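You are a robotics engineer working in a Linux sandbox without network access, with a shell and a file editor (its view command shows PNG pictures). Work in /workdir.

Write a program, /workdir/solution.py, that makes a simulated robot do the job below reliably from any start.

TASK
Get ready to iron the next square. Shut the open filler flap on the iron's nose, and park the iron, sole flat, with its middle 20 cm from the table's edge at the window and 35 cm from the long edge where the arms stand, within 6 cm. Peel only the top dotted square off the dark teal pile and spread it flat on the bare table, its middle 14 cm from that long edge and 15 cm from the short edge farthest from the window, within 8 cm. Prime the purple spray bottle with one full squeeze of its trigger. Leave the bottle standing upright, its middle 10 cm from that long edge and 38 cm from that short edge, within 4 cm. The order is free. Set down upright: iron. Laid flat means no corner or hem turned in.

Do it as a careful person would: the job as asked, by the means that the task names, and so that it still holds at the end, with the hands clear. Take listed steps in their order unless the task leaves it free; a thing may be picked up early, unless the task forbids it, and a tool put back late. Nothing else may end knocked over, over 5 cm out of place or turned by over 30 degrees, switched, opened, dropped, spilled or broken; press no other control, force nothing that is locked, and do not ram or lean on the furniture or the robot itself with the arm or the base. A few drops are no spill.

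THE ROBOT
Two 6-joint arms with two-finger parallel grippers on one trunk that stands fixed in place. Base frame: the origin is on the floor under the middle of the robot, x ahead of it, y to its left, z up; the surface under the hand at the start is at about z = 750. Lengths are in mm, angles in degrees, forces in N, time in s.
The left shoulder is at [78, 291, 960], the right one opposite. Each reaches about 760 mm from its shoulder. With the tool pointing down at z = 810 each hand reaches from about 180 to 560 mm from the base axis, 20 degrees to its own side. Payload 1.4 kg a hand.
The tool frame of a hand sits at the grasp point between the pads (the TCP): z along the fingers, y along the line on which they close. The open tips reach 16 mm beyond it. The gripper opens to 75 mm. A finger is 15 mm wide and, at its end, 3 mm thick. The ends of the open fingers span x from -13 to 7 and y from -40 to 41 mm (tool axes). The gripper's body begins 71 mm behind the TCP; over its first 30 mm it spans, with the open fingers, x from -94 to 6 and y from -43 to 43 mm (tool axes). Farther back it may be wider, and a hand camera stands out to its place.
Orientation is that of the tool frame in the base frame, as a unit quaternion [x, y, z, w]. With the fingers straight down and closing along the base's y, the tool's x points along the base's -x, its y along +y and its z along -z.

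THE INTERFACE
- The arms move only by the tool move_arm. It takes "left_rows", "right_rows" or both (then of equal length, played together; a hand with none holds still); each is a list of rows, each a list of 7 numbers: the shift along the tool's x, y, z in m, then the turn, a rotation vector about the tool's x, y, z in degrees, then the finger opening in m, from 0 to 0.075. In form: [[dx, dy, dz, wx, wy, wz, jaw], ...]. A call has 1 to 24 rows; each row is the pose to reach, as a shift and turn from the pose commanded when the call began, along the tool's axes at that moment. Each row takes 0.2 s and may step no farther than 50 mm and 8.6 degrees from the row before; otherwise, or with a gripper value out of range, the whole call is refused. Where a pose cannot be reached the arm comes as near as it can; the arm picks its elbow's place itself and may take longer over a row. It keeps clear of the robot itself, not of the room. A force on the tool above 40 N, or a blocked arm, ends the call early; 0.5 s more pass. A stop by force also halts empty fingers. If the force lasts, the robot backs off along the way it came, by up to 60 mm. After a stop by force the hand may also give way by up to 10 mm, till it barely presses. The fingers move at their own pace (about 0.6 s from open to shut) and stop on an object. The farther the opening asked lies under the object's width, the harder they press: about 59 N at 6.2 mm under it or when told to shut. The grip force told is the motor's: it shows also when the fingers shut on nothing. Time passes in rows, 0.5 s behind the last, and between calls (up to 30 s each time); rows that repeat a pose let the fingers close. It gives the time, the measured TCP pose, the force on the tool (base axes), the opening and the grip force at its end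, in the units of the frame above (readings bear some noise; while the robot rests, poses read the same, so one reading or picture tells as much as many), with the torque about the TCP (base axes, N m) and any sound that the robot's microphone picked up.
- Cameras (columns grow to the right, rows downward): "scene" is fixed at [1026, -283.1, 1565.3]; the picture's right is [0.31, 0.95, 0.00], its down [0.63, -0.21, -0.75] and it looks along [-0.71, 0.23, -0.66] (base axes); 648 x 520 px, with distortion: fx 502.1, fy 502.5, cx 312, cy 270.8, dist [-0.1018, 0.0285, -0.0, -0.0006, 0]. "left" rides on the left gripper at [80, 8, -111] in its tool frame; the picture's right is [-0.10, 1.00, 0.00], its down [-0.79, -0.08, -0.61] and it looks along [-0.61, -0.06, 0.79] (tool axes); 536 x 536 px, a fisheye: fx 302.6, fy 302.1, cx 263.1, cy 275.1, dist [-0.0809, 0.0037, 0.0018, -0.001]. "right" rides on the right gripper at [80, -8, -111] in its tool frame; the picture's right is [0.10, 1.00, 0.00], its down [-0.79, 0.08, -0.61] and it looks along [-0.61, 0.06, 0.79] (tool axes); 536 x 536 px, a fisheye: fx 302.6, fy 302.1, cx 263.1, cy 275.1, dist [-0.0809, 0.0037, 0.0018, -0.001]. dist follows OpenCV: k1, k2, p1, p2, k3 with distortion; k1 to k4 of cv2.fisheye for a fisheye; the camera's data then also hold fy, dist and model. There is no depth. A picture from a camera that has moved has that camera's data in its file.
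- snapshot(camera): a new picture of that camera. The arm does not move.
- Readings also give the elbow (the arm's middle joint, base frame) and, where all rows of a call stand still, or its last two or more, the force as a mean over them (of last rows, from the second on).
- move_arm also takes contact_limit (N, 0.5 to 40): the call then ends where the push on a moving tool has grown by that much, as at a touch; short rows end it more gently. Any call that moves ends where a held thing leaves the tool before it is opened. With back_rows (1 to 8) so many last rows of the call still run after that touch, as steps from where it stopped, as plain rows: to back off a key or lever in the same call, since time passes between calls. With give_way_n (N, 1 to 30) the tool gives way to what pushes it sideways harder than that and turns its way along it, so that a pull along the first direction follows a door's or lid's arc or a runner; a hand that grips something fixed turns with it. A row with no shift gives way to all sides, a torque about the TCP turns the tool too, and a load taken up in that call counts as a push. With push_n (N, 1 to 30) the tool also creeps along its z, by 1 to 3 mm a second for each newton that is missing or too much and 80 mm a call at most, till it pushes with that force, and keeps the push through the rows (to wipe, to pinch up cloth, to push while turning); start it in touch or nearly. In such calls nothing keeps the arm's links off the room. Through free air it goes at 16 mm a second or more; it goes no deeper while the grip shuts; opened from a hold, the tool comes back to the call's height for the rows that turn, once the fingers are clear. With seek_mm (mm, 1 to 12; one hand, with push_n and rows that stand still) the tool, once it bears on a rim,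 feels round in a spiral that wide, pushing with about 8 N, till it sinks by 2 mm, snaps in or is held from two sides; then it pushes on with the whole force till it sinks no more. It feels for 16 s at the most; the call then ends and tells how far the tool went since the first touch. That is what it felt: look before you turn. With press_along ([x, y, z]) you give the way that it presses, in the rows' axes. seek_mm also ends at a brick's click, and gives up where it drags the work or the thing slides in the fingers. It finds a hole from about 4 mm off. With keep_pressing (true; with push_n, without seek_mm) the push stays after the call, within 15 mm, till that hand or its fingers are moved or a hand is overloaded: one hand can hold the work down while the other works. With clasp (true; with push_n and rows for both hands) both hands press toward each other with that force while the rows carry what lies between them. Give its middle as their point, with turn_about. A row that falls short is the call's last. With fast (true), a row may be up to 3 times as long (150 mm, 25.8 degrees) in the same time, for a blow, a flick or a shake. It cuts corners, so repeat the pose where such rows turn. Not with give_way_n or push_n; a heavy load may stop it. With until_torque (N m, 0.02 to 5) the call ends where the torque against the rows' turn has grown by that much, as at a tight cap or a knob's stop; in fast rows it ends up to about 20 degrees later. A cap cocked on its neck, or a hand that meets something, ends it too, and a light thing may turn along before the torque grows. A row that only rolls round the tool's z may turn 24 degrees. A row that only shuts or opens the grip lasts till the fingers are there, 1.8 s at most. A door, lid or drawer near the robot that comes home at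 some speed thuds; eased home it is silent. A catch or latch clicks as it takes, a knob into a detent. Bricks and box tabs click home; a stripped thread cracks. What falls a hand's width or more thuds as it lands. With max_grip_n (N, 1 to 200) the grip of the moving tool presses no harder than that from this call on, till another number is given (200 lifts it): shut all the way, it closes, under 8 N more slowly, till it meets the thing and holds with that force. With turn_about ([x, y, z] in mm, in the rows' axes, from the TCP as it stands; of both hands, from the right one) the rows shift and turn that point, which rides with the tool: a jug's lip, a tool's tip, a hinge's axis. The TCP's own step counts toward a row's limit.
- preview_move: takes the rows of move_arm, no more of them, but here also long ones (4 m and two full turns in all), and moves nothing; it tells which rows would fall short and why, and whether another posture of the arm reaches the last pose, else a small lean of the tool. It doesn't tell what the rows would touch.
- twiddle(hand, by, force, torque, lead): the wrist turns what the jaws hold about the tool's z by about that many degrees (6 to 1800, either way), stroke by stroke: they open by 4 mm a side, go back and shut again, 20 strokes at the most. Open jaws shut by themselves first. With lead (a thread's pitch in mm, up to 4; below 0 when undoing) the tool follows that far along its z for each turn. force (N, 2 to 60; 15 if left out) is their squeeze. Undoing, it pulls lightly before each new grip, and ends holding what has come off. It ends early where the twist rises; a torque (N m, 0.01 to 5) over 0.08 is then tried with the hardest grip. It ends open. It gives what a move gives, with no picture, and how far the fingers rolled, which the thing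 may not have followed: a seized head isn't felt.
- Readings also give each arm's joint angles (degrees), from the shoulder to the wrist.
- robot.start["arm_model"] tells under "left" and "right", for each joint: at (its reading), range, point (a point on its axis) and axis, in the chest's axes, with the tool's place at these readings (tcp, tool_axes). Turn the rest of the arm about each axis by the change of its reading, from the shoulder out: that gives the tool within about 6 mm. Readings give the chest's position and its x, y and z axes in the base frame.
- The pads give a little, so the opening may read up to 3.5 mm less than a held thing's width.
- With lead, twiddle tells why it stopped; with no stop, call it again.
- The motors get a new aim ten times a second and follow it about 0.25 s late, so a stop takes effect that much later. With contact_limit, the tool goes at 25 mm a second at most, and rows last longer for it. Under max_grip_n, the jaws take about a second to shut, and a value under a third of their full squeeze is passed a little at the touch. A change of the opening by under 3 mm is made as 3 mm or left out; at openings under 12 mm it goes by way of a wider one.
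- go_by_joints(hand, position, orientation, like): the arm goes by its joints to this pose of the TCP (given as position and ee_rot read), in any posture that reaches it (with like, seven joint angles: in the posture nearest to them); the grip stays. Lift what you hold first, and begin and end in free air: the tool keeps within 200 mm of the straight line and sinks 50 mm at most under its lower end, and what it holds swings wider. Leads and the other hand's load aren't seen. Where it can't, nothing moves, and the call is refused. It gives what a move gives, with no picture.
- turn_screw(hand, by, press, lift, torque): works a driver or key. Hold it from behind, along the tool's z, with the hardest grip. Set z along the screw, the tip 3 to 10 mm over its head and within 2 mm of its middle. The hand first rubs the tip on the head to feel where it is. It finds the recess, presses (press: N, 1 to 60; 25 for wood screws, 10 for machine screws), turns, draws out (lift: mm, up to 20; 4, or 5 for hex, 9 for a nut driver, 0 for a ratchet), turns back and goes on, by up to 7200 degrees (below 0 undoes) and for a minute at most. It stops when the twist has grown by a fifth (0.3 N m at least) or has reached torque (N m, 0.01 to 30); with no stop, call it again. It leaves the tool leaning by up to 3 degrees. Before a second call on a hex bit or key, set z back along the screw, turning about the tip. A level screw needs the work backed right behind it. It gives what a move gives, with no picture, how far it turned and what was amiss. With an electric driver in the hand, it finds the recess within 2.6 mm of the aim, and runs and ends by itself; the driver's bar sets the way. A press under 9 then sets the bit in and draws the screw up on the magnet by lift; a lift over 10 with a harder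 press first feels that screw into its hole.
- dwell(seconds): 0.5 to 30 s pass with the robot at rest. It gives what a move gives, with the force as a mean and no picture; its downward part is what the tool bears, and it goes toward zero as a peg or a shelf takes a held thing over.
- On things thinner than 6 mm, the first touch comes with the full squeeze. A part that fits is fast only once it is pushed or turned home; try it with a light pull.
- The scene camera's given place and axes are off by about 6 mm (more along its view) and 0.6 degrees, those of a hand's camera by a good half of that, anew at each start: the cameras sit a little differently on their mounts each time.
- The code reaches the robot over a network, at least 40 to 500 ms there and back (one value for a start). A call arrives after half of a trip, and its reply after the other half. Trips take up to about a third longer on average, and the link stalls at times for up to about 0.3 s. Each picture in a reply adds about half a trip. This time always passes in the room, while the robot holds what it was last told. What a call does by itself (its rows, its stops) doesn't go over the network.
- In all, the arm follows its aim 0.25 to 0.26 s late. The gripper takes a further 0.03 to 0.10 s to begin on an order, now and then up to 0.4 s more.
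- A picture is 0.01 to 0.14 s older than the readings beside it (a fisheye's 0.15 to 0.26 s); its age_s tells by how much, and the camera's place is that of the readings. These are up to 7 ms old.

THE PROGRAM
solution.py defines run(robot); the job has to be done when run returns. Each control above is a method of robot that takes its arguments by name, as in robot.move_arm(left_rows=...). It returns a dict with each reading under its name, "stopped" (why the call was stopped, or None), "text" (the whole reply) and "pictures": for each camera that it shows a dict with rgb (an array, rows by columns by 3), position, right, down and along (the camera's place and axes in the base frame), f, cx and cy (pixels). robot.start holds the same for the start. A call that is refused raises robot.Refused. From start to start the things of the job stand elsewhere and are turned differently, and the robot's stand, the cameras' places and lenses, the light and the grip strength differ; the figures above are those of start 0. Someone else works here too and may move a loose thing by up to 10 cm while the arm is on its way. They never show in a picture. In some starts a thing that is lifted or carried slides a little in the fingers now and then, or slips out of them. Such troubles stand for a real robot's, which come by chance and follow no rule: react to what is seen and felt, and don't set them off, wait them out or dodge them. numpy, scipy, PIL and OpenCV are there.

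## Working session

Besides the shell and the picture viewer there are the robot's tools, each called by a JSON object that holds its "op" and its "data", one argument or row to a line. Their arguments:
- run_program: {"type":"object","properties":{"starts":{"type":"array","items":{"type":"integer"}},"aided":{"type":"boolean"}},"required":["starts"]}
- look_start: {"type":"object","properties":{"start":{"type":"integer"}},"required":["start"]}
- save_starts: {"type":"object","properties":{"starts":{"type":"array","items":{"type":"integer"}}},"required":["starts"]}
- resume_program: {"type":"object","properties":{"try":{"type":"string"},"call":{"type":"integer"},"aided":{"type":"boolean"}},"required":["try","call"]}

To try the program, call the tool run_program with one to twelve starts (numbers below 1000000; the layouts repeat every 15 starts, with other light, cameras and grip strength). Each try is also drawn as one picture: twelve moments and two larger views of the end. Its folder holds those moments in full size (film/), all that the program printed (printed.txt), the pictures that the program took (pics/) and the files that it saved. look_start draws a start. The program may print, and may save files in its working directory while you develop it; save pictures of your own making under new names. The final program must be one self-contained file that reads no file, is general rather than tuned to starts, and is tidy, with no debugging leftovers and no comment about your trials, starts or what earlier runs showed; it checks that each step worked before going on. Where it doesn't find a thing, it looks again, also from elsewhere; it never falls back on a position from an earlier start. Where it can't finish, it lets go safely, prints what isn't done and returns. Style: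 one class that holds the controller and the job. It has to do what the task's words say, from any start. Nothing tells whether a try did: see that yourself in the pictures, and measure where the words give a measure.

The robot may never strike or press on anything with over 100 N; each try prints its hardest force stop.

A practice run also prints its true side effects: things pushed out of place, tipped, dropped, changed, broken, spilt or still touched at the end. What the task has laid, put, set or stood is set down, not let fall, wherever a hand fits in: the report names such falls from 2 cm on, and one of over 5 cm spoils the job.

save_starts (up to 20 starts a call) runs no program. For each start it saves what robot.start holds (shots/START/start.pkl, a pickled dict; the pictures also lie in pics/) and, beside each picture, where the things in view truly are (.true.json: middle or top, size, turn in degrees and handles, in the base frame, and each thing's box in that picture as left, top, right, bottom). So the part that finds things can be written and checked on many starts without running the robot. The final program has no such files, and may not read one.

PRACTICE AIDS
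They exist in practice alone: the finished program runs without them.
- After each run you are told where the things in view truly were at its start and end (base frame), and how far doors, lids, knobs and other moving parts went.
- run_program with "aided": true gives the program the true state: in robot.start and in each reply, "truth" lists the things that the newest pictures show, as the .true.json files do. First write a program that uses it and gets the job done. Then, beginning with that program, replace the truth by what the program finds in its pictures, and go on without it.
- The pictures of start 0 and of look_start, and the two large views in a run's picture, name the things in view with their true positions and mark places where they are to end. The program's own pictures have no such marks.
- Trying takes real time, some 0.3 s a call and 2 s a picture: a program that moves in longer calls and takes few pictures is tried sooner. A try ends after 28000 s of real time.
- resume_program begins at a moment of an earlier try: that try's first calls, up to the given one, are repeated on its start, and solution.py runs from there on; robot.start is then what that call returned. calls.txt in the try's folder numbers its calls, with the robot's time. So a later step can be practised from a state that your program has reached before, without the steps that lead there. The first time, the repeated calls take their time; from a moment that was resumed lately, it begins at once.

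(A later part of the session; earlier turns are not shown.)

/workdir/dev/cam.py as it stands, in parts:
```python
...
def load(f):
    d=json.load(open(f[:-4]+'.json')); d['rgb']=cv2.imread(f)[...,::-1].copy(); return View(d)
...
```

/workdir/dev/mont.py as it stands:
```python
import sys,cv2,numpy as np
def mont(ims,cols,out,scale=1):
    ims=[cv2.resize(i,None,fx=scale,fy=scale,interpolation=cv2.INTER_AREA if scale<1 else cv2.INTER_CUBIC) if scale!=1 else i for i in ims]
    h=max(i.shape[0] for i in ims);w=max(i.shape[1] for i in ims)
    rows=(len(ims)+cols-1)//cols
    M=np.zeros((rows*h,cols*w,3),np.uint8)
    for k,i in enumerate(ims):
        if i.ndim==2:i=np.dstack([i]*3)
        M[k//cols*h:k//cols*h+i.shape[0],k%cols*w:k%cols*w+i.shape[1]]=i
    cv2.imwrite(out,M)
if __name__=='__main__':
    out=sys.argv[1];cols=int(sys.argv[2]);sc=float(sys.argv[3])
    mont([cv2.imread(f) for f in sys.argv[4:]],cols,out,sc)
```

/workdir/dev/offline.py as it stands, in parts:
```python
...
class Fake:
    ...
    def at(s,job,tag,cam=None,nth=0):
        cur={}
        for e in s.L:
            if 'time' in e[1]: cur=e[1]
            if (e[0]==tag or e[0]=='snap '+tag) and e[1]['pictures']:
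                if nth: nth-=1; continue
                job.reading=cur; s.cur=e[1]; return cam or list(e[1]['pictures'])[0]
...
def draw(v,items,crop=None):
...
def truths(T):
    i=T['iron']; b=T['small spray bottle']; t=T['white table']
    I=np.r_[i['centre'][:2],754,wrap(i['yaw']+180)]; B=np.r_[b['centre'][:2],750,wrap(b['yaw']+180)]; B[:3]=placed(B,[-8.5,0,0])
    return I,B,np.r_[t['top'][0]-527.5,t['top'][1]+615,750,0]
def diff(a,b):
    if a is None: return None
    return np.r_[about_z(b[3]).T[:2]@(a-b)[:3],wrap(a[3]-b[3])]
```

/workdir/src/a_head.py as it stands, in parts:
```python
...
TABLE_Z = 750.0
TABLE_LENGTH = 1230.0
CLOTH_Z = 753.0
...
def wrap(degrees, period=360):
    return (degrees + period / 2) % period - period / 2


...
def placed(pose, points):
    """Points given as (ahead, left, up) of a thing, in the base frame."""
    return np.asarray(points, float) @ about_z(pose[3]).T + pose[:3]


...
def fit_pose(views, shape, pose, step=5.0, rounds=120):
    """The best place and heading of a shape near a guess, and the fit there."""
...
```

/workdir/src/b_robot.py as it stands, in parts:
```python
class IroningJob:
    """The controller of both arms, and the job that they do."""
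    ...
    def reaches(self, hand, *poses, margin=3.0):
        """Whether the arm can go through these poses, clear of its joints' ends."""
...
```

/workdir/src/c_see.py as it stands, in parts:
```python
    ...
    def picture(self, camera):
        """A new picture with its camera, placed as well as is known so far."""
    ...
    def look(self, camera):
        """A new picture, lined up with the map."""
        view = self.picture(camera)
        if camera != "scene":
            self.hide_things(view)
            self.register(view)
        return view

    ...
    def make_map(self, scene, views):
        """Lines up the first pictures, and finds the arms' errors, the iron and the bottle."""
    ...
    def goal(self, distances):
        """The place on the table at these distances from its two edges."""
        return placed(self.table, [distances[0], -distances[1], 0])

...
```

```bash
cd /workdir; cat src/c_see.py; cat dev/offline.py dev/t6.py
```

```text
    # ------------------------------------------------------------ seeing

    def picture(self, camera):
        """A new picture with its camera, placed as well as is known so far."""
        data = self.robot.snapshot(camera=camera)["pictures"][camera]
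        view = SimpleNamespace(
            camera=camera, rgb=np.asarray(data["rgb"]), read_place=np.array(data["position"], float),
            read_axes=Rotation.from_matrix(np.c_[data["right"], data["down"], data["along"]]).as_matrix(),
            focal=np.array([data["f"], data.get("fy", data["f"])]), centre=np.array([data["cx"], data["cy"]]),
            dist=np.r_[data.get("dist", []), np.zeros(5)], fisheye=data.get("model") == "fisheye")
        if camera == "scene":
            view.pivot = view.read_place
            set_error(view, self.scene_error)
        else:
            view.pivot, view.tool = self.read_pose(camera)
            view.terms = self.error_terms(camera, self.joints(camera), view.read_place)
            set_error(view, view.terms @ self.arms[camera].errors)
        if camera not in self.white:
            self.white[camera] = table_white(view)
        read_colours(view, self.white[camera], self.arms_in(view))
        return view

    def arms_in(self, view):
        """The pixels that the arms may cover; a camera's own hand is told by its darkness."""
        covered = np.zeros(view.rgb.shape[:2], bool)
        ball = rings((30, 30, -42), (52, 52, 0), (30, 30, 42))
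        for hand in HANDS:
            if hand != view.camera:
                tcp, _, _, points = self.chain(hand, self.joints(hand))
                links = np.r_[points[[1, 2, 3, 5]], [(tcp + points[5]) / 2]]
                for one, other in zip(links, links[1:]):
                    if min((one - view.place) @ view.axes[:, 2], (other - view.place) @ view.axes[:, 2]) > 60:
                        covered |= hull_mask(view, np.r_[one + ball, other + ball])
        return covered

    def hide_things(self, view):
        """Keeps the iron and the bottle, which stand out of the plane, from the line-up."""
        for pose, shape in ((self.iron, IRON + flap_shape(80)), (self.bottle, BOTTLE)):
            if pose is not None:
                points = placed(pose, np.concatenate([points for points, _ in shape]))
                view.flat &= ~grown(hull_mask(view, points), 15)

    def learn(self, hand, terms, spread, change, left):
        """Updates an arm's errors from a finding on terms @ errors: how far it moved from what
        was expected, and what is left of its spread."""
        arm = self.arms[hand]
        gain = arm.spread @ terms.T @ np.linalg.inv(spread)
        arm.errors = arm.errors + gain @ change
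        arm.spread = arm.spread - gain @ (spread - left) @ gain.T

    def register(self, view, scales=(3, 2, 2, 1.2, 1.2)):
        """Lines a hand camera's view up with the map, and learns from it."""
        arm = self.arms[view.camera]
        expected = view.terms @ arm.errors
        spread = view.terms @ arm.spread @ view.terms.T + np.diag(VIEW_SPREAD ** 2)
        left = line_up([view], expected, spread, self.map, scales)
        self.learn(view.camera, view.terms, spread, view.error - expected, left)

    def look(self, camera):
        """A new picture, lined up with the map."""
        view = self.picture(camera)
        if camera != "scene":
            self.hide_things(view)
            self.register(view)
        return view

    def learn_mount(self, hand, views):
        """Finds how the camera sits on the hand from where it sees the open fingers."""
        view, image = SimpleNamespace(**vars(views[0])), np.median([v.peak for v in views], 0)
        for side in (-1, 1):
            apex = view.pivot + view.tool @ (FINGER_APEX * [1, side, 1])
            terms, mount = np.zeros((2, 18)), view.terms * (np.arange(18) >= 12)
            set_error(view, np.zeros(6))
            guess, arm = project(view, apex), self.arms[hand]
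            for k in range(12, 18):
                set_error(view, mount[:, k] * ARM_SPREAD[k])
                terms[:, k] = (project(view, apex) - guess) / ARM_SPREAD[k]
            found = finger_apex(image, guess)
            spread = terms @ arm.spread @ terms.T + 0.7 ** 2 * np.eye(2)
            if found is not None:
                miss = found - guess - terms @ arm.errors
                if miss @ np.linalg.solve(spread, miss) < 16:
                    self.learn(hand, terms, spread, miss, np.zeros((2, 2)))

    def make_map(self, scene, views):
        """Lines up the first pictures, and finds the arms' errors, the iron and the bottle."""
        for hand in HANDS:
            self.learn_mount(hand, [view for view in views if view.camera == hand])
        everything = [scene] + views
        terms = np.zeros((len(everything), 6, 42))
        terms[0, :, 36:] = np.eye(6)
        for k, view in enumerate(views, 1):
            first = 18 * HANDS.index(view.camera)
            terms[k, :, first:first + 18] = view.terms
        terms = terms.reshape(-1, 42)
        arms = [self.arms[hand] for hand in HANDS]
        expected = terms @ np.r_[arms[0].errors, arms[1].errors, np.zeros(6)]
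        spread = (terms @ block_diag(arms[0].spread, arms[1].spread, np.diag(SCENE_SPREAD ** 2)) @ terms.T
                  + np.diag(np.tile(VIEW_SPREAD, len(everything)) ** 2))
        layers = [from_above(scene)]
        for view in views:
            search_turn(view, merged(layers))
            line_up([view], np.zeros(6), np.diag([0.05] * 3 + [6.0] * 3) ** 2, merged(layers), (3, 3, 2, 2))
            layers.append(from_above(view))
        self.iron, self.bottle = self.search_iron(everything), self.search_bottle(everything)
        for view in everything:
            self.hide_things(view)
        line_up(everything, expected, spread, scales=(4, 4, 3, 3, 2, 2, 1.2, 1.2, 1.2))
        self.map, self.scene_error = merged([from_above(view) for view in everything]), scene.error
        for view in views:
            self.register(view, (1.2, 1.2))
        self.table = self.find_table(everything)

    def find_table(self, views):
        """The pose of the table's corner between the edge at the arms and the far short edge."""
        def edge(profile):
            """Where the bright table ends, going along a profile, and how clearly."""
            steps = np.nan_to_num(profile[:-4] - profile[4:]).clip(-0.2, 0.2).sum(1)
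            return np.argmax(blur(steps, 1.0)) + 2, steps.max()

        best = (-np.inf,)
        xs, ys = np.arange(60, 800, 2.0), np.arange(-100, 800, 2.0)
        plane = np.stack(np.meshgrid(xs, ys, [TABLE_Z], indexing="ij"), -1)[:, :, 0]
        heading = 0.0
        for span in (12.0, 2.0):
            for turn in heading + np.linspace(-span, span, 9):
                points = plane @ about_z(turn).T
                bright = np.array([seen_at(v, v.level * (v.fits["white"] >= 0) + 1, points) - 1 for v in views])
                bright[bright < 0] = np.nan
                near = edge(np.concatenate(bright[:, 170::-1, 100:], 1))
                side = edge(np.concatenate(bright[:, 80:, 200:], 0).T)
                if near[1] + side[1] > best[0]:
                    best = (near[1] + side[1], turn, xs[170 - near[0]], ys[200 + side[0]])
            heading = best[1]
        return np.r_[about_z(heading) @ [best[2], best[3], TABLE_Z], heading]

    def goal(self, distances):
        """The place on the table at these distances from its two edges."""
        return placed(self.table, [distances[0], -distances[1], 0])

    def search_iron(self, views):
        """The likeliest pose of the iron: a white body of its shape over the blanket."""
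        layers = [from_above(view) for view in views]
        red = opened(merged(layers)[0][..., 0] > 0.4, 7)
        blanket = cv2.fillConvexPoly(np.zeros(red.shape, np.uint8), cv2.convexHull(cv2.findNonZero(
            red.astype(np.uint8))), 1) if red.any() else np.ones(red.shape, np.uint8)
        votes = []
        for height in (25, 50, 100):
            fits = np.array([seen_at(v, v.fits["white"], GRID + [0, 0, height]) for v in views])
            votes.append(np.where(blanket, fits.mean(0), np.minimum(fits.mean(0), 0)).astype(np.float32))
        guesses = []
        for heading in range(-180, 180, 15):
            score = 0
            for vote, (points, _) in zip(votes, (IRON[0], IRON[0], IRON[4])):
                cells = (placed([0, 0, 0, heading], points)[:, 1::-1] / CELL + 45).astype(np.int32)
                stamp = cv2.fillConvexPoly(np.zeros((91, 91), np.float32), cv2.convexHull(cells), 1)
                score = score + cv2.filter2D(vote, -1, stamp, borderType=cv2.BORDER_CONSTANT)
            cell = np.unravel_index(np.argmax(score), score.shape)
            guesses.append((score[cell], np.r_[GRID[cell], heading]))
        guesses = [pose for _, pose in sorted(guesses, key=lambda guess: -guess[0])[:4]]
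        guesses += [pose + [0, 0, 0, 180] for pose in guesses[:2]]
        pose, _ = max((fit_pose(views, IRON, pose, 15, 50) for pose in guesses), key=lambda fit: fit[1])
        return self.fit_iron(views, pose)

    def fit_iron(self, views, pose):
        """The iron's pose near a guess, or None if it is not there."""
        pose, _ = fit_pose(views, IRON, pose, 8)
        pose, _ = fit_pose(views, IRON + IRON_MARKS, pose, 4)
        score, area = shape_fit(views, IRON, pose)
        return np.r_[pose[:3], wrap(pose[3])] if area > 1500 and score > 0.55 * area else None

    def search_bottle(self, views):
        """The likeliest pose of the bottle: an upright purple body."""
        votes = sum(np.maximum(seen_at(view, view.fits["purple"], GRID + [0, 0, height]), -0.3)
                    for view in views for height in range(50, 160, 20))
        cell = np.unravel_index(np.argmax(blur(votes, 3)), votes.shape)
        guesses = [np.r_[GRID[cell][:2], TABLE_Z, heading] for heading in range(-180, 180, 45)]
        pose, _ = max((fit_pose(views, BOTTLE, pose, 15, 60) for pose in guesses), key=lambda fit: fit[1])
        return self.fit_bottle(views, pose)

    def fit_bottle(self, views, pose):
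        """The bottle's pose near a guess, or None if it does not stand there."""
        pose, _ = fit_pose(views, BOTTLE, pose, 8)
        pose, _ = fit_pose(views, BOTTLE, pose, 3)
        score, area = shape_fit(views, BOTTLE, pose)
        return np.r_[pose[:3], wrap(pose[3])] if area > 600 and score > 0.3 * area else None

import sys,pickle,time; sys.path.insert(0,'/workdir/dev')
from mont import mont
exec(''.join(open(f'/workdir/src/{f}').read() for f in sorted(__import__('os').listdir('/workdir/src')) if f.endswith('.py')))
np.set_printoptions(precision=1,suppress=True,linewidth=200)
class Fake:
    class Refused(Exception): pass
    def __init__(s,run):
        s.L=pickle.load(open(f'/workdir/runs/{run}/log.pkl','rb')); s.start=s.L[0][1]; s.T={}
        for e in s.L:
            for t in e[1].get('truth',[]): s.T.setdefault(t['name'],t)
    def at(s,job,tag,cam=None,nth=0):
        cur={}
        for e in s.L:
            if 'time' in e[1]: cur=e[1]
            if (e[0]==tag or e[0]=='snap '+tag) and e[1]['pictures']:
                if nth: nth-=1; continue
                job.reading=cur; s.cur=e[1]; return cam or list(e[1]['pictures'])[0]
    def snapshot(s,camera): return s.cur
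def draw(v,items,crop=None):
    im=np.clip(v.rgb/ v.rgb.reshape(-1,3).mean(0)*110,0,255).astype(np.uint8)[...,::-1].copy(); im=cv2.resize(im,None,fx=2,fy=2); allp=[]
    for shape,pose in items:
        if pose is None: continue
        for pts,k in shape:
            uv=(project(v,placed(pose,pts))+.25)*2; allp.append(uv); cv2.polylines(im,[cv2.convexHull(np.round(np.clip(uv,-3000,3000)*16).astype(np.int32))],True,(0,255,0),1,cv2.LINE_AA,4)
    if crop:
        P=np.concatenate(allp); c=np.clip((P.min(0)+P.max(0))/2-crop/2,0,np.array(im.shape[1::-1])-crop).astype(int); im=im[c[1]:c[1]+crop,c[0]:c[0]+crop]
    return im
def truths(T):
    i=T['iron']; b=T['small spray bottle']; t=T['white table']
    I=np.r_[i['centre'][:2],754,wrap(i['yaw']+180)]; B=np.r_[b['centre'][:2],750,wrap(b['yaw']+180)]; B[:3]=placed(B,[-8.5,0,0])
    return I,B,np.r_[t['top'][0]-527.5,t['top'][1]+615,750,0]
def diff(a,b):
    if a is None: return None
    return np.r_[about_z(b[3]).T[:2]@(a-b)[:3],wrap(a[3]-b[3])]
from offline import *
ims=[];ims2=[]
for run in sys.argv[1:]:
    r=Fake(run); j=IroningJob(r); t=time.time()
    sc=j.picture(r.at(j,'start','scene'))
    vs=[j.picture(r.at(j,*a)) for a in (('sL1',),('sL2',),('start','left'),('sR2',),('sR1',),('start','right'))]
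    j.make_map(sc,vs); I,B,Tb=truths(r.T)
    print(run,'t',round(time.time()-t,1),'table',diff(j.table,Tb),'iron',diff(j.iron,I),'bottle',diff(j.bottle,B))
    for h in HANDS: print('  ',h,j.arms[h].errors*np.r_[[57.3]*9,1,1,1,[57.3]*3,1,1,1])
    for tag in('i1','i2','i3','i5'):
        v=j.look(r.at(j,tag)); p=j.fit_iron([v],j.iron); s,a=shape_fit([v],IRON,j.iron if p is None else p); print('  ',tag,diff(p,I),round(s/a,2))
        if tag=='i1': ims.append(draw(v,[(IRON+IRON_MARKS+flap_shape(78),p)],640))
    for tag in('b1','b3','b4','b5','b6','b7'):
        v=j.look(r.at(j,tag)); p=j.fit_bottle([v],j.bottle); s,a=shape_fit([v],BOTTLE,j.bottle if p is None else p); print('  ',tag,diff(p,B),round(s/a,2))
        if tag=='b5': ims2.append(draw(v,[(BOTTLE,j.bottle if p is None else p)],640))
mont(ims+ims2,4,'out/m1.png',0.75)
```

View /workdir/start0/pics/000_scene.png

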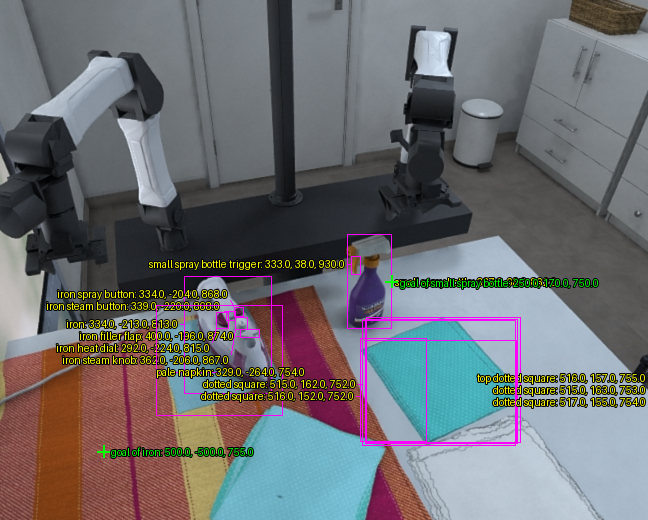

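View /workdir/out/m1.png

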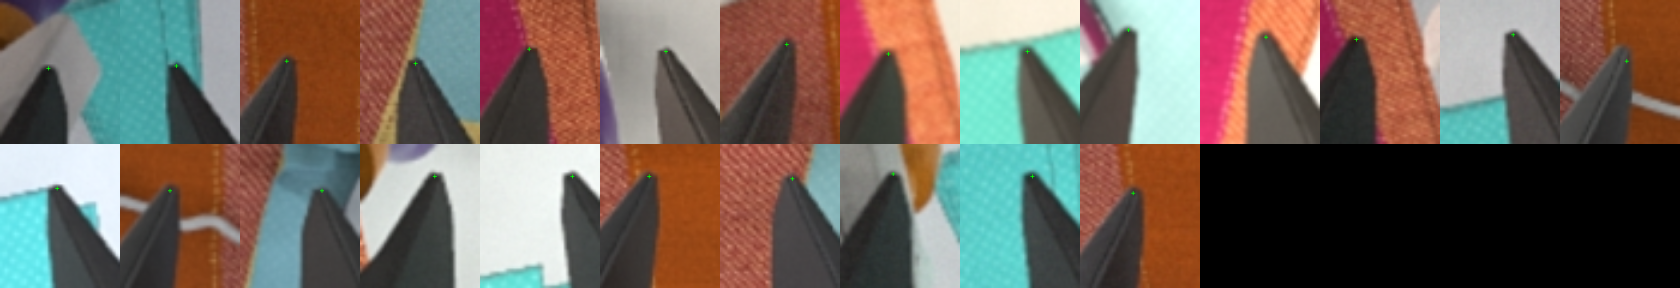

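```bash
cd /workdir; cat dev/e4.py dev/explib.py dev/mont.py dev/sq.py dev/summ.py; cat shots/0/pics/*scene*.true.json | head -c 5000
```

```text
def run(robot):
    x=X(robot); T=x.truth
    K={h:Kin(robot.start,h) for h in('left','right')}
    def look(h,p,R,tag):
        q,e=K[h].ik(np.array(p,float),R,np.array(x.last[h+'_joint angles'])[Kin.IDX],margin=3)
        if e>1: print('skip',tag,round(e)); return
        x.go(h,p,R,hold=2,tag=tag); x.snap(h,tag)
    ic=np.array(T['iron']['centre']); ia=T['iron']['yaw']+180; b=np.array(T['small spray bottle']['centre']); ba=T['small spray bottle']['yaw']
    at=lambda c,a,f,l,z: np.r_[(c+hd(a)*f+hd(a+90)*l)[:2],z]
    p,_=x.pose('left'); x.go('left',p+[0,0,35],tool(0,15))
    look('left',[330,420,1040],tool(0,15),'sL1')
    look('right',[330,-480,1000],tool(0,5),'sR1')
    look('right',[330,-150,1020],tool(10,10),'sR2')
    look('right',at(ic,ia,-10,0,960),tool(ia,5),'i1')
    look('right',at(ic,ia,60,0,945),tool(ia,5),'i2')
    look('right',at(ic,ia,-35,0,915),tool(ia,0),'i3')
    look('right',at(ic,ia,-35,0,960),tool(ia,5),'i4')
    look('right',at(ic,ia,0,-10,960),tool(ia+(90 if ia<40 else -90),5),'i5')
    look('right',at(ic,ia,0,0,960),tool(ia-90,20),'i6')
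    look('right',at(ic,ia,0,110,930),tool(ia-90,20),'i7')
    look('right',at(ic,ia,0,110,850),tool(ia-90,20),'i8')
    look('right',at(ic,ia,0,110,960),tool(ia-90,20),'i9')
    look('right',[330,-480,1000],tool(0,5),'sR3')
    look('left',[330,200,1040],tool(0,15),'sL2')
    look('left',at(b,0,20,0,1030),tool(-30,10),'b1')
    look('left',at(b,0,0,0,1020),tool(((ba+90)%180)-90,8),'b2')
    look('left',at(b,0,0,0,1040),tool(-60,15),'b3')
    look('left',at(b,-60,-100,0,1030),tool(-60,25),'b4')
    look('left',at(b,-60,-100,0,940),tool(-60,40),'b5')
    look('left',at(b,-60,-75,0,930),tool(-60,50),'b6')
    look('left',at(b,-90,-90,0,930),tool(-90,40),'b7')
    look('left',at(b,-90,-100,0,860),tool(-90,30),'b8')
    look('left',at(b,-90,-150,0,1000),tool(-60,20),'b9')
    look('left',[330,420,1040],tool(0,15),'sL3')
    x.snap('scene')
    x.save()
import numpy as np, cv2, pickle, time
from scipy.spatial.transform import Rotation as Rot
np.set_printoptions(precision=1, suppress=True, linewidth=200)
def unit(v):
    v=np.asarray(v,float); return v/np.linalg.norm(v)
def frame(z, xhint):
    z=unit(z); x=np.asarray(xhint,float); x=unit(x-z*(x@z)); return np.c_[x,np.cross(z,x),z]
def hd(a): return np.array([np.cos(np.radians(a)),np.sin(np.radians(a)),0.])
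def tool(yaw,pitch=0,roll=0):
    """yaw: heading that the hand faces; pitch 0 = down, 90 = level."""
    R=Rot.from_euler('z',yaw,degrees=True).as_matrix()@Rot.from_euler('y',-pitch,degrees=True).as_matrix()@np.diag([-1.,1,-1])
    return R@Rot.from_euler('z',roll,degrees=True).as_matrix()
class X:
    def __init__(s,robot):
        s.r=robot; s.last=robot.start; s.log=[]
        s.cmd={h:s.pose(h) for h in('left','right')}
        s.jaw={h:min(75,s.last[h+'_grip_width']+0.2) for h in('left','right')}
        s.truth={}
        s.keep(robot.start,'start')
    def keep(s,res,tag):
        for t in (res.get('truth') or []) if not isinstance(res.get('truth'),dict) else res['truth'].get('things',[]):
            s.truth[t['name']]=t
        s.log.append((tag,dict(res),{h:(p.copy(),R.copy()) for h,(p,R) in s.cmd.items()}))
    def save(s): pickle.dump(s.log,open('log.pkl','wb'))
    def pose(s,h): return np.array(s.last[h+'_position'],float),Rot.from_quat(s.last[h+'_ee_rot']).as_matrix()
    def show(s,h,tag=''):
        p,R=s.pose(h); c,C=s.cmd[h]; L=s.last
        print(tag,'t',L['time'],h,'p',p,'err',p-c,'rerr',np.degrees(Rot.from_matrix(R@C.T).as_rotvec()),'F',L[h+'_force'],'w',L[h+'_grip_width'],L[h+'_grasp_force'],'q',L[h+'_joint angles'],L['stopped'])
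    def go(s,h,p=None,R=None,jaw=None,step=40,astep=8,hold=0,tag='',**kw):
        p0,R0=s.cmd[h]
        p=p0 if p is None else np.asarray(p,float); R=R0 if R is None else R
        if jaw is not None: s.jaw[h]=jaw
        rv=Rot.from_matrix(R0.T@R).as_rotvec()
        n=max(1,int(np.ceil(max(np.linalg.norm(p-p0)/step,np.degrees(np.linalg.norm(rv))/astep))))
        poses=[(p0+(p-p0)*k/n,R0@Rot.from_rotvec(rv*k/n).as_matrix()) for k in range(1,n+1)]
        poses+=[poses[-1]]*hold
        return s.path(h,poses,tag=tag,**kw)
    def path(s,h,poses,tag='',jaws=None,**kw):
        for i in range(0,len(poses),24):
            p0,R0=s.cmd[h]
            rows=[[*(R0.T@(p-p0)/1000),*np.degrees(Rot.from_matrix(R0.T@R).as_rotvec()),(s.jaw[h] if jaws is None else jaws[i+k])/1000] for k,(p,R) in enumerate(poses[i:i+24])]
            s.last=s.r.move_arm(**{h+'_rows':[[float(x) for x in r] for r in rows]},**kw)
            s.cmd[h]=poses[i:i+24][-1]
            s.keep(s.last,'move '+tag)
            s.show(h,tag)
            if s.last['stopped'] or 'out of reach' in s.last['text']:
                print('   !!',[l for l in s.last['text'].split('\n') if not l.startswith(('left_','right_','chest','time'))]); s.cmd[h]=s.pose(h); break
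        if jaws is not None: s.jaw[h]=jaws[-1]
        return s.last
    def snap(s,cam,tag=''):
        res=s.r.snapshot(camera=cam); s.keep(res,'snap '+tag); return res['pictures'][cam]
class Kin:
    IDX=[0,1,3,4,5,6]
    def __init__(s,start,h):
        m=start['arm_model'][h]; A=np.array(start['chest axes']).T; c=np.array(start['chest position'])
        s.q0=np.array(m['at'])[s.IDX]; s.lim=np.array(m['range'])[s.IDX]
        s.pt=np.array(m['point'])[s.IDX]@A.T+c; s.ax=np.array([unit(a) for a in np.array(m['axis'])[s.IDX]@A.T])
        s.p0=A@np.array(m['tcp'])+c; s.R0=Rot.from_matrix(A@np.array(m['tool_axes']).T).as_matrix()
    def fk(s,q,full=False):
        R=np.eye(3);t=np.zeros(3);ax=[];pt=[]
        for a,p,d in zip(s.ax,s.pt,np.radians(q-s.q0)):
            ax.append(R@a);pt.append(R@p+t)
            Q=cv2.Rodrigues(a*d)[0]; t=t+R@(p-Q@p); R=R@Q
        return (R@s.p0+t,R@s.R0,np.array(ax),np.array(pt)) if full else (R@s.p0+t,R@s.R0)
    def ik(s,p,R,q=None,margin=1):
        q=np.array(s.q0 if q is None else q,float)
        for i in range(60):
            P,Q,ax,pt=s.fk(q,True)
            e=np.r_[p-P,200*cv2.Rodrigues(R@Q.T)[0].ravel()]
            if np.abs(e).max()<0.05: break
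            J=np.r_[np.cross(ax,P-pt).T,200*ax.T]
            d=np.degrees(np.linalg.solve(J.T@J+25*np.eye(6),J.T@e))
            q=np.clip(q+d*min(1,20/np.abs(d).max()),s.lim[:,0]+margin,s.lim[:,1]-margin)
        return q,np.linalg.norm(e)
import sys,cv2,numpy as np
def mont(ims,cols,out,scale=1):
    ims=[cv2.resize(i,None,fx=scale,fy=scale,interpolation=cv2.INTER_AREA if scale<1 else cv2.INTER_CUBIC) if scale!=1 else i for i in ims]
    h=max(i.shape[0] for i in ims);w=max(i.shape[1] for i in ims)
    rows=(len(ims)+cols-1)//cols
    M=np.zeros((rows*h,cols*w,3),np.uint8)
    for k,i in enumerate(ims):
        if i.ndim==2:i=np.dstack([i]*3)
        M[k//cols*h:k//cols*h+i.shape[0],k%cols*w:k%cols*w+i.shape[1]]=i
    cv2.imwrite(out,M)
if __name__=='__main__':
    out=sys.argv[1];cols=int(sys.argv[2]);sc=float(sys.argv[3])
    mont([cv2.imread(f) for f in sys.argv[4:]],cols,out,sc)
def sq(x):
    t=x.truth['top dotted square']; print('TOP',t['centre'],t['own_corners'],t['top_z'],t['lies_open'], 'low:',[(t['centre'][:2],t['top_z'],t['lies_open']) for t in x.log[-1][1]['truth'] if t['name']=='dotted square' and t['top_z']>756])
import json,sys,glob,pickle,numpy as np
for s in sorted(int(x.split('/')[1]) for x in glob.glob('shots/*')):
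    th={}
    for c in ['left','right','scene']:
        for t in json.load(open(f'shots/{s}/pics/000_{c}.true.json'))['things']:
            th[t['name']]=t
    d=pickle.load(open(f'shots/{s}/start.pkl','rb'))
    g=lambda n,k: th.get(n,{}).get(k)
    I=lambda v: [int(x) for x in v] if v is not None else None
    print(s,'table',I(g('white table','top')),I(g('white table','size')),g('white table','yaw'),'corner',I(g('table front corner','top')),'| iron',I(g('iron','centre')),I(g('iron','size')),g('iron','yaw'),'flap',g('iron filler flap','now'),'| bottle',I(g('small spray bottle','centre')),I(g('small spray bottle','size')),g('small spray bottle','yaw'),'| sq',I(g('top dotted square','centre')), '| cam',I(d['pictures']['scene']['position']), set(th)-{'iron filler flap','iron','white table','top dotted square','table front corner','small spray bottle trigger','small spray bottle','iron steam button','iron spray button','iron heat dial','iron steam knob','pale napkin','dotted square'})
{"time_s": 0.0, "things": [{"name": "iron filler flap", "centre": [400.0, -196.0, 874.0], "handles": [[425.0, -190.0, 897.0]], "moves": "turns", "axis": [0.25, -0.97, 0.0], "pivot": [379.0, -201.0, 858.0], "now": 78.2, "shut_open": [0.0, 100.0], "box": [240, 329, 259, 337]}, {"name": "iron", "centre": [334.0, -213.0, 813.0], "size": [258.0, 112.0, 116.0], "yaw": -166.0, "tilt": 0, "foot_top_z": [754.0, 871.0], "handles": [[289.0, -224.0, 856.0]], "box": [184, 276, 271, 393]}, {"name": "white table", "top": [687.0, -75.0, 750.0], "size": [1230.0, 1055.0], "yaw": -90.0}, {"name": "top dotted square", "centre": [516.0, 157.0, 755.0], "corners": [[650.0, 68.0, 755.0], [629.0, 275.0, 753.0], [378.0, 244.0, 754.0], [410.0, 43.0, 755.0]], "top_z": 759.0, "own_corners": [[378.0, 244.0, 754.0], [410.0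, 43.0, 755.0], [650.0, 68.0, 755.0], [629.0, 275.0, 753.0]], "lies_open": 1.0, "box": [366, 317, 520, 442]}, {"name": "table front corner", "top": [290.0, 400.0, 750.0], "size": [270.0, 250.0], "yaw": -90.0}, {"name": "small spray bottle trigger", "centre": [333.0, 38.0, 930.0], "handles": [[335.0, 31.0, 925.0]], "moves": "turns", "axis": [0.98, 0.21, 0.0], "pivot": [333.0, 42.0, 953.0], "now": -0.0, "shut_open": [0.0, 20.0], "box": [351, 256, 360, 274]}, {"name": "small spray bottle", "centre": [327.0, 68.0, 862.0], "size": [99.0, 52.0, 225.0], "yaw": 102.0, "tilt": 0, "foot_top_z": [750.0, 975.0], "box": [347, 234, 391, 328]}, {"name": "iron steam button", "centre": [339.0, -220.0, 868.0], "moves": "slides", "axis": [0.0, 0.0, -1.0], "now": -0.0, "shut_open": [0.0, 5.0], "box": [226, 311, 235, 320]}, {"name": "iron spray button", "centre": [334.0, -204.0, 868.0], "moves": "slides", "axis": [0.0, 0.0, -1.0], "now": -0.0, "shut_open": [0.0, 5.0], "box": [234, 307, 243, 316]}, {"name": "iron heat dial", "centre": [292.0, -224.0, 815.0], "handles": [[292.0, -224.0, 815.0]], "moves": "turns", "axis": [0.0, 0.0, 1.0], "pivot": [292.0, -224.0, 814.0], "now": 0.0, "shut_open": [0.0, 270.0], "box": [216, 312, 228, 328]}, {"name": "iron steam knob", "centre": [362.0, -206.0, 867.0], "handles": [[362.0, -206.0, 869.0]], "moves": "turns", "axis": [0.0, 0.0, 1.0], "pivot": [362.0, -206.0, 865.0], "now": 0.0, "shut_open": [0.0, 90.0], "box": [235, 317, 247, 329]}, {"name": "pale napkin", "centre": [329.0, -264.0, 754.0], "corners": [[451.0, -357.0, 754.0], [436.0, -149.0, 754.0], [208.0, -172.0, 754.0], [220.0, -377.0, 755.0]], "top_z": 757.0, "own_corners": [[208.0, -172.0, 754.0], [220.0, -377.0, 755.0], [451.0, -357.0, 754.0], [436.0, -149.0, 754.0]], "lies_open": 1.0, "box": [156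, 305, 282, 415]}, {"name": "dotted square", "centre": [515.0, 163.0, 753.0], "corners": [[650.0, 62.0, 753.0], [603.0, 286.0, 752.0], [394.0, 265.0, 752.0], [413.0, 37.0, 754.0]], "top_z": 756.0, "own_corners": [[394.0, 265.0, 752.0], [413.0, 37.0, 754.0], [650.0, 62.0, 753.0], [603.0, 286.0, 752.0]], "lies_open": 1.0, "box": [365, 319, 517, 443]}, {"name": "dotted square", "centre": [517.0, 155.0, 754.0], "corners": [[651.0, 63.0, 754.0], [628.0, 274.0, 752.0], [380.0, 243.0, 753.0], [410.0, 39.0, 754.0]], "top_z": 758.0, "own_corners": [[380.0, 243.0, 753.0], [410.0, 39.0, 754.0], [651.0, 63.0, 754.0], [628.0, 274.0, 752.0]], "lies_open": 1.0, "box": [365, 340, 516, 443]}, {"name": "dotted square", "centre": [515.0, 162.0, 752.0], "corners": [[653.0, 62.0, 752.0], [598.0, 289.0, 751.0], [394.0, 266.0, 751.0], [417.0, 31.0, 752.0]], "top_z": 753.0, "own_corners": [[394.0, 266.0, 751.0], [417.0, 31.0, 752.0], [653.0, 62.0, 752.0], [598.0, 289.0, 751.0]], "lies_open": 1.0, "box": [362, 320, 515, 445]}, {"name": "dotted square", "centre": [516.0, 152.0, 752.0], "corners": [[648.0, 60.0, 751.0], [627.0, 274.0, 751.0], [380.0, 243.0, 751.0], [408.0, 29.0, 752.0]], "top_z": 753.0, "own_corners": [[380.0, 243.0, 751.0], [408.0, 29.0, 752.0], [648.0, 60.0, 751.0], [627.0, 274.0, 751.0]], "lies_open": 1.0, "box": [360, 338, 426, 441]}]}
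```

```bash
cd /workdir; sed -i 's/^TABLE_LENGTH = 1230.0/TABLE_LENGTH = 1250.0/' src/a_head.py; sed -i 's/t\[.top.\]\[0\]-527.5,t\[.top.\]\[1\]+615/t["top"][0]-537,t["top"][1]+625/' dev/offline.py; grep -n "537" dev/offline.py; time python3 dev/t6.py 005_start0 005_start1 005_start4 2>&1 | tail -50
```

```text
31:    return I,B,np.r_[t["top"][0]-537,t["top"][1]+625,750,0]
005_start0 t 7.5 table [7.2 1.4 0.5] iron [  8.3 -10.5   0.4] bottle [12.2  9.7  1. ]
   left [ 0.4 -0.1 -0.3 -0.2  2.1 -0.3 -0.  -0.1 -0.   1.8 -2.   0.1  0.1 -0.1  0.1  4.8  2.4  0.5]
   right [ 1.1 -0.5 -0.  -3.5  1.6 -2.5  0.2 -0.1  0.  -2.8  1.6 -0.6 -0.2 -0.2 -0.1  4.2  1.7 -0.9]
   i1 [11.1 -1.5  1.3] 0.84
   i2 [10.3 -1.6  1. ] 0.82
   i3 [11.  -1.3  1.3] 0.81
   i5 [9.5 1.7 4.2] 0.74
   b1 None -0.11
   b3 None -0.1
   b4 [3.1 7.7 3. ] 0.44
   b5 [ 9.9 10.3  4.3] 0.68
   b6 [ 8.9 10.2  3. ] 0.75
   b7 [11.4  3.2 -1.3] 0.69
005_start1 t 7.3 table [-5.  2.  0.] iron [1.6 2.6 0.1] bottle [-1.5 -2.4 -2.2]
   left [-0.7 -0.  -0.1  1.1 -1.1  1.4  0.1 -0.   0.   1.8  0.4  0.1 -0.1 -0.1 -0.1  1.   0.2  1.2]
   right [ 0.4 -0.3  0.5 -1.6  1.1  2.8  0.1 -0.1  0.  -1.8 -0.7 -1.3  0.1 -0.3  0.   0.2 -2.3 -0.4]
   i1 [ 1.7 -2.2  0.2] 0.85
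   i2 [ 1.2 -1.6  0.3] 0.82
   i3 [ 1.9 -1.8  0.6] 0.85
   i5 [1.5 0.7 3.6] 0.75
   b1 [ 0.2  0.1 -1.6] 0.31
   b3 [ 0.8  0.1 -1. ] 0.36
   b4 [0.9 2.5 1.8] 0.48
   b5 [-3.6 12.5 13.2] 0.58
   b6 [-3.4 12.2  9.3] 0.56
   b7 [ 4.8 18.  -9. ] 0.61
005_start4 t 7.5 table [-8.  6.  0.] iron [ 7.5  6.1 -0.8] bottle [ 3.2 -2.   0.4]
   left [-0.3 -0.2  0.3  2.1 -0.4 -2.2  0.  -0.   0.   1.2 -0.6 -0.6  0.  -0.2  0.1 -0.3  2.2 -0.1]
   right [ 0.8 -0.2  0.5 -0.1  0.8 -1.7  0.1 -0.1  0.  -1.9  0.9 -0.9  0.1 -0.2 -0.1 -2.3 -0.2  4.4]
   i1 [2.5 3.3 0.4] 0.85
   i2 [2.3 3.3 0.1] 0.81
   i3 [2.4 3.2 0.2] 0.85
   i5 [ 2.5  2.4 -0.4] 0.75
   b1 None 0.2
   b3 [ 3.1 -3.5  1.2] 0.32
   b4 [ 3.8 -1.1  1.1] 0.45
   b5 [2.9 8.4 2.5] 0.56
   b6 [ 2.9  5.  -0.2] 0.56
   b7 [11.5 13.1 -4.9] 0.58
real	0m30.084s
user	0m32.999s
sys	0m0.887s
```

View /workdir/out/m1.png

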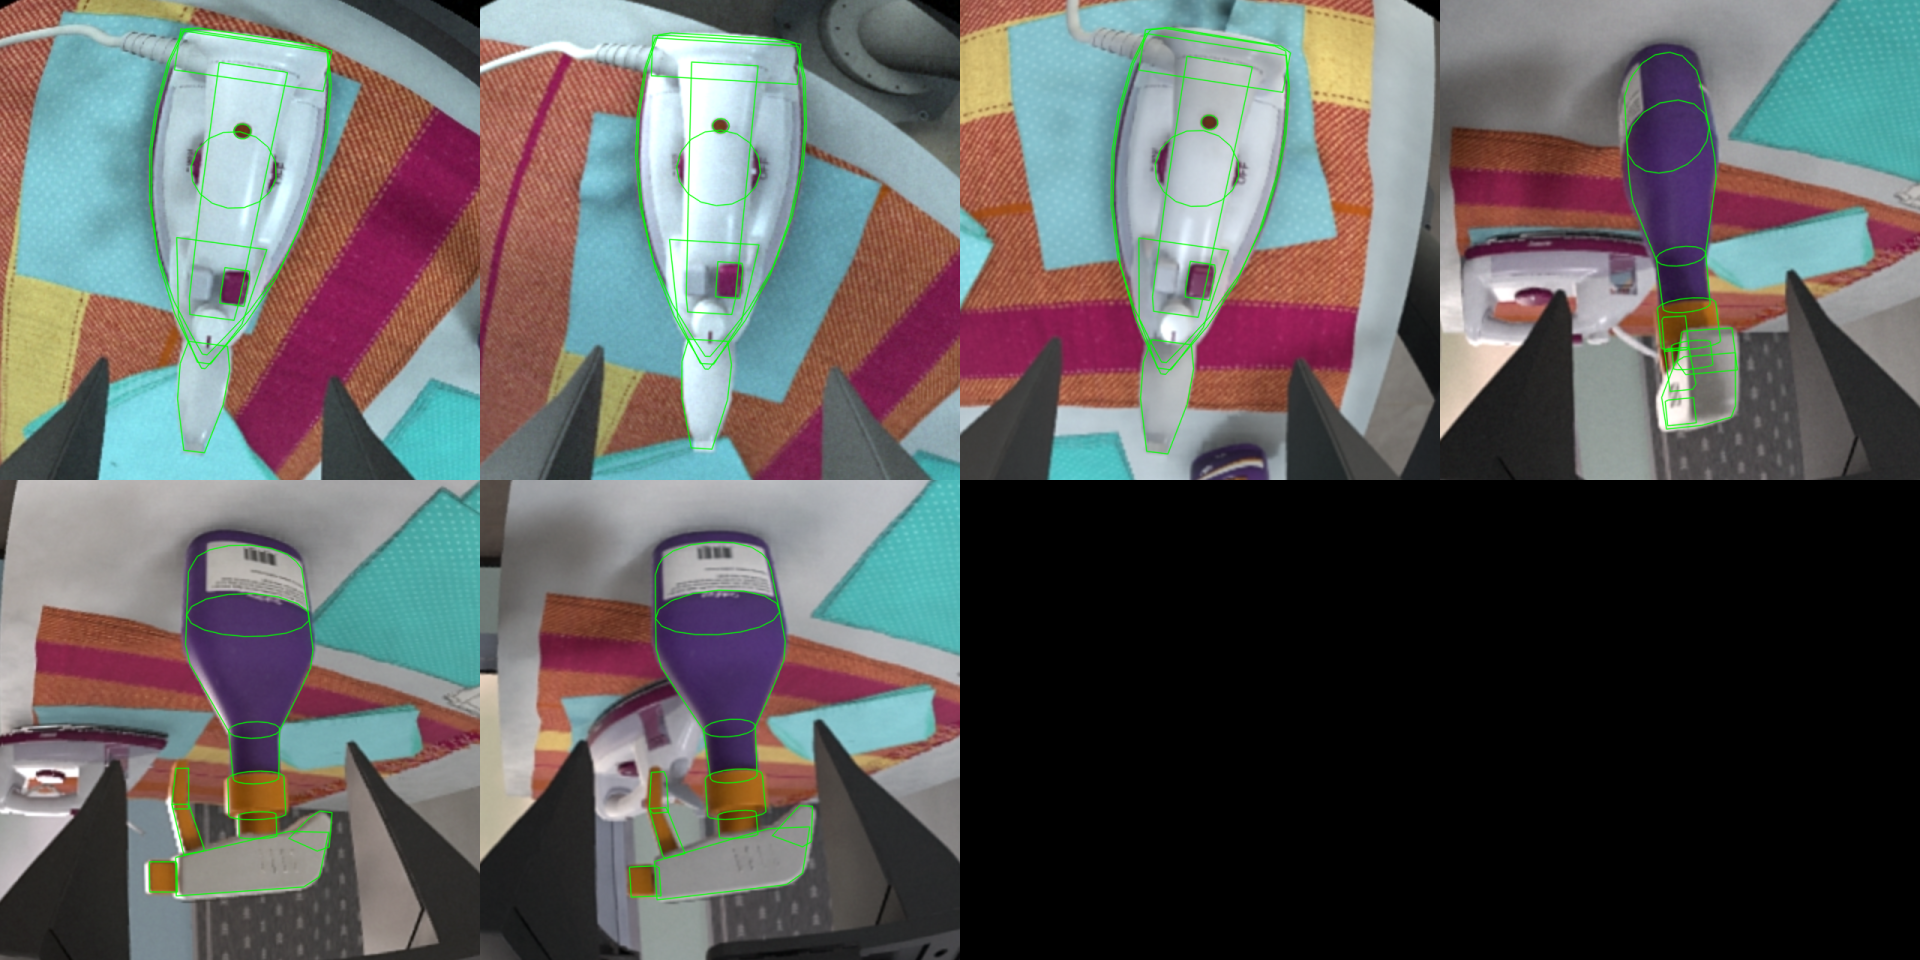

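```bash
cd /workdir; cat > dev/t7.py <<'E'
from offline import *
import json,glob
class R0: pass
for s in [0,1,2,3,4,5,7,8,9,10,11,12,13,14]:
    th={}
    for c in ['left','right','scene']:
        for t in json.load(open(f'/workdir/shots/{s}/pics/000_{c}.true.json'))['things']: th[t['name']]=t
    r=R0(); r.start=pickle.load(open(f'/workdir/shots/{s}/start.pkl','rb')); j=IroningJob(r)
    I,B,Tb=truths(th); j.table=Tb
    out=[]
    for flip in(0,180):
        h=wrap(B[3]+flip+35)-35
        ok=[p for p in range(-20,50,10) if j.reaches('left',np.r_[placed(B,BOTTLE_HEAD),h,p])]
        ok2=[p for p in range(-20,50,10) if j.reaches('left',np.r_[placed(B,BOTTLE_HEAD)+[0,0,40],h,p])]
        out.append((int(h),ok[:1]+ok[-1:],ok2[:1]+ok2[-1:]))
    g=j.goal(IRON_GOAL)
    oi=[p for p in range(0,50,5) if j.reaches('right',np.r_[placed(I,HANDLE),I[3],p],np.r_[placed(I,HANDLE)+[0,0,60],I[3],p],np.r_[g+HANDLE+[0,0,50],0,p])]
    print(s,Tb[:2],'B',B.round(),out,'I',I.round(),oi[:1],oi[-1:],'flap',th['iron filler flap']['now'])
E
python3 dev/t7.py
```

```text
0 [150. 550.] B [325.  76. 750. -78.] [(-78, [0, 40], [0, 40]), (102, [], [])] I [ 334. -213.  754.   14.] [0] [45] flap 78.2
1 [251. 650.] B [ 415.  212.  750. -171.] [(-171, [], []), (9, [0, 40], [10, 40])] I [ 374. -200.  754.   24.] [15] [45] flap 78.3
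2 [201. 600.] B [252. 134. 750. 136.] [(136, [], []), (-44, [-10, 40], [0, 40])] I [ 324. -322.  754.   56.] [10] [45] flap 78.3
3 [250. 600.] B [313. 130. 750. 137.] [(137, [], []), (-43, [-10, 40], [0, 40])] I [ 466. -286.  754.   52.] [20] [45] flap 78.3
4 [200. 550.] B [ 344.   73.  750. -158.] [(-158, [-20, 0], [-20, 0]), (22, [-10, 40], [10, 40])] I [ 384. -198.  754.   81.] [10] [45] flap 78.4
5 [200. 600.] B [294. 106. 750. 167.] [(-193, [], []), (-13, [-10, 40], [0, 40])] I [ 352. -228.  754.   55.] [5] [45] flap 78.5
7 [150. 600.] B [309. 120. 750. 173.] [(-187, [], []), (-7, [-10, 40], [0, 40])] I [ 350. -161.  754.   25.] [0] [45] flap 78.5
8 [200. 600.] B [296. 117. 750. 148.] [(-212, [], []), (-32, [-10, 40], [0, 40])] I [ 313. -185.  754.   24.] [5] [45] flap 79.0
9 [201. 650.] B [ 250.  205.  750. -144.] [(-144, [-20, 10], [-20, 0]), (36, [-20, 40], [-10, 40])] I [ 438. -213.  754.   66.] [5] [45] flap 78.2
10 [200. 600.] B [250. 136. 750.  48.] [(48, [-20, 40], [-20, 30]), (-132, [-20, 40], [-20, 20])] I [ 330. -228.  754.   18.] [5] [45] flap 78.6
11 [200. 600.] B [232. 158. 750. -43.] [(-43, [-10, 40], [0, 40]), (137, [], [])] I [ 379. -200.  754.   49.] [5] [45] flap 78.4
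12 [201. 650.] B [ 377.  220.  750. -172.] [(-172, [], []), (8, [0, 40], [0, 40])] I [ 379. -234.  754.   33.] [5] [45] flap 78.7
13 [200. 600.] B [377. 114. 750. 128.] [(128, [], []), (-52, [0, 40], [10, 40])] I [ 426. -244.  754.   53.] [5] [45] flap 78.2
14 [200. 600.] B [265. 117. 750. 176.] [(-184, [], []), (-4, [-10, 40], [0, 40])] I [ 437. -219.  754.   73.] [5] [45] flap 78.4
```

```bash
cd /workdir; cat > dev/t6.py <<'E'
from offline import *
ims=[]
for run in sys.argv[1:]:
    r=Fake(run); j=IroningJob(r); t=time.time()
    sc=j.picture(r.at(j,'start','scene'))
    vs=[j.picture(r.at(j,*a)) for a in (('sL1',),('sL2',),('start','left'),('sR2',),('sR1',),('start','right'))]
    j.make_map(sc,vs); I,B,Tb=truths(r.T)
    print(run,'t',round(time.time()-t,1),'table',diff(j.table,Tb),'iron',diff(j.iron,I),'bottle',diff(j.bottle,B))
    V={tag:j.look(r.at(j,tag)) for tag in('b1','b2','b3','b4','b5','b6','b7','b8','b9') if r.at(j,tag)}
    p,_=fit_pose(list(V.values()),BOTTLE,j.bottle,5,200); print(diff(p,B))
    pickle.dump((V,p,[sc]+vs,I,B,Tb),open(f'/workdir/out/{run}_b.pkl','wb'))
    for tag in('b1','b3','b4','b7'):
        ims.append(draw(V[tag],[(BOTTLE,p)],560))
mont(ims,4,'out/m1.png',0.7)
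E
python3 dev/t6.py 005_start0 005_start1 005_start4 005_start13
```

```text
005_start0 t 7.6 table [7.2 1.4 0.5] iron [  8.3 -10.5   0.4] bottle [12.2  9.7  1. ]
[-0.1  7.4  1.7]
005_start1 t 7.5 table [-5.  2.  0.] iron [1.6 2.6 0.1] bottle [-1.5 -2.4 -2.2]
[ 0.9  0.1 -0.8]
005_start4 t 7.6 table [-8.  6.  0.] iron [ 7.5  6.1 -0.8] bottle [ 3.2 -2.   0.4]
[ 3.7 -2.7 -0.3]
005_start13 t 7.4 table [-4.  4.  0.] iron None bottle [ 4.3  6.2 -1. ]
[ 2.2  2.2 -2.2]
```

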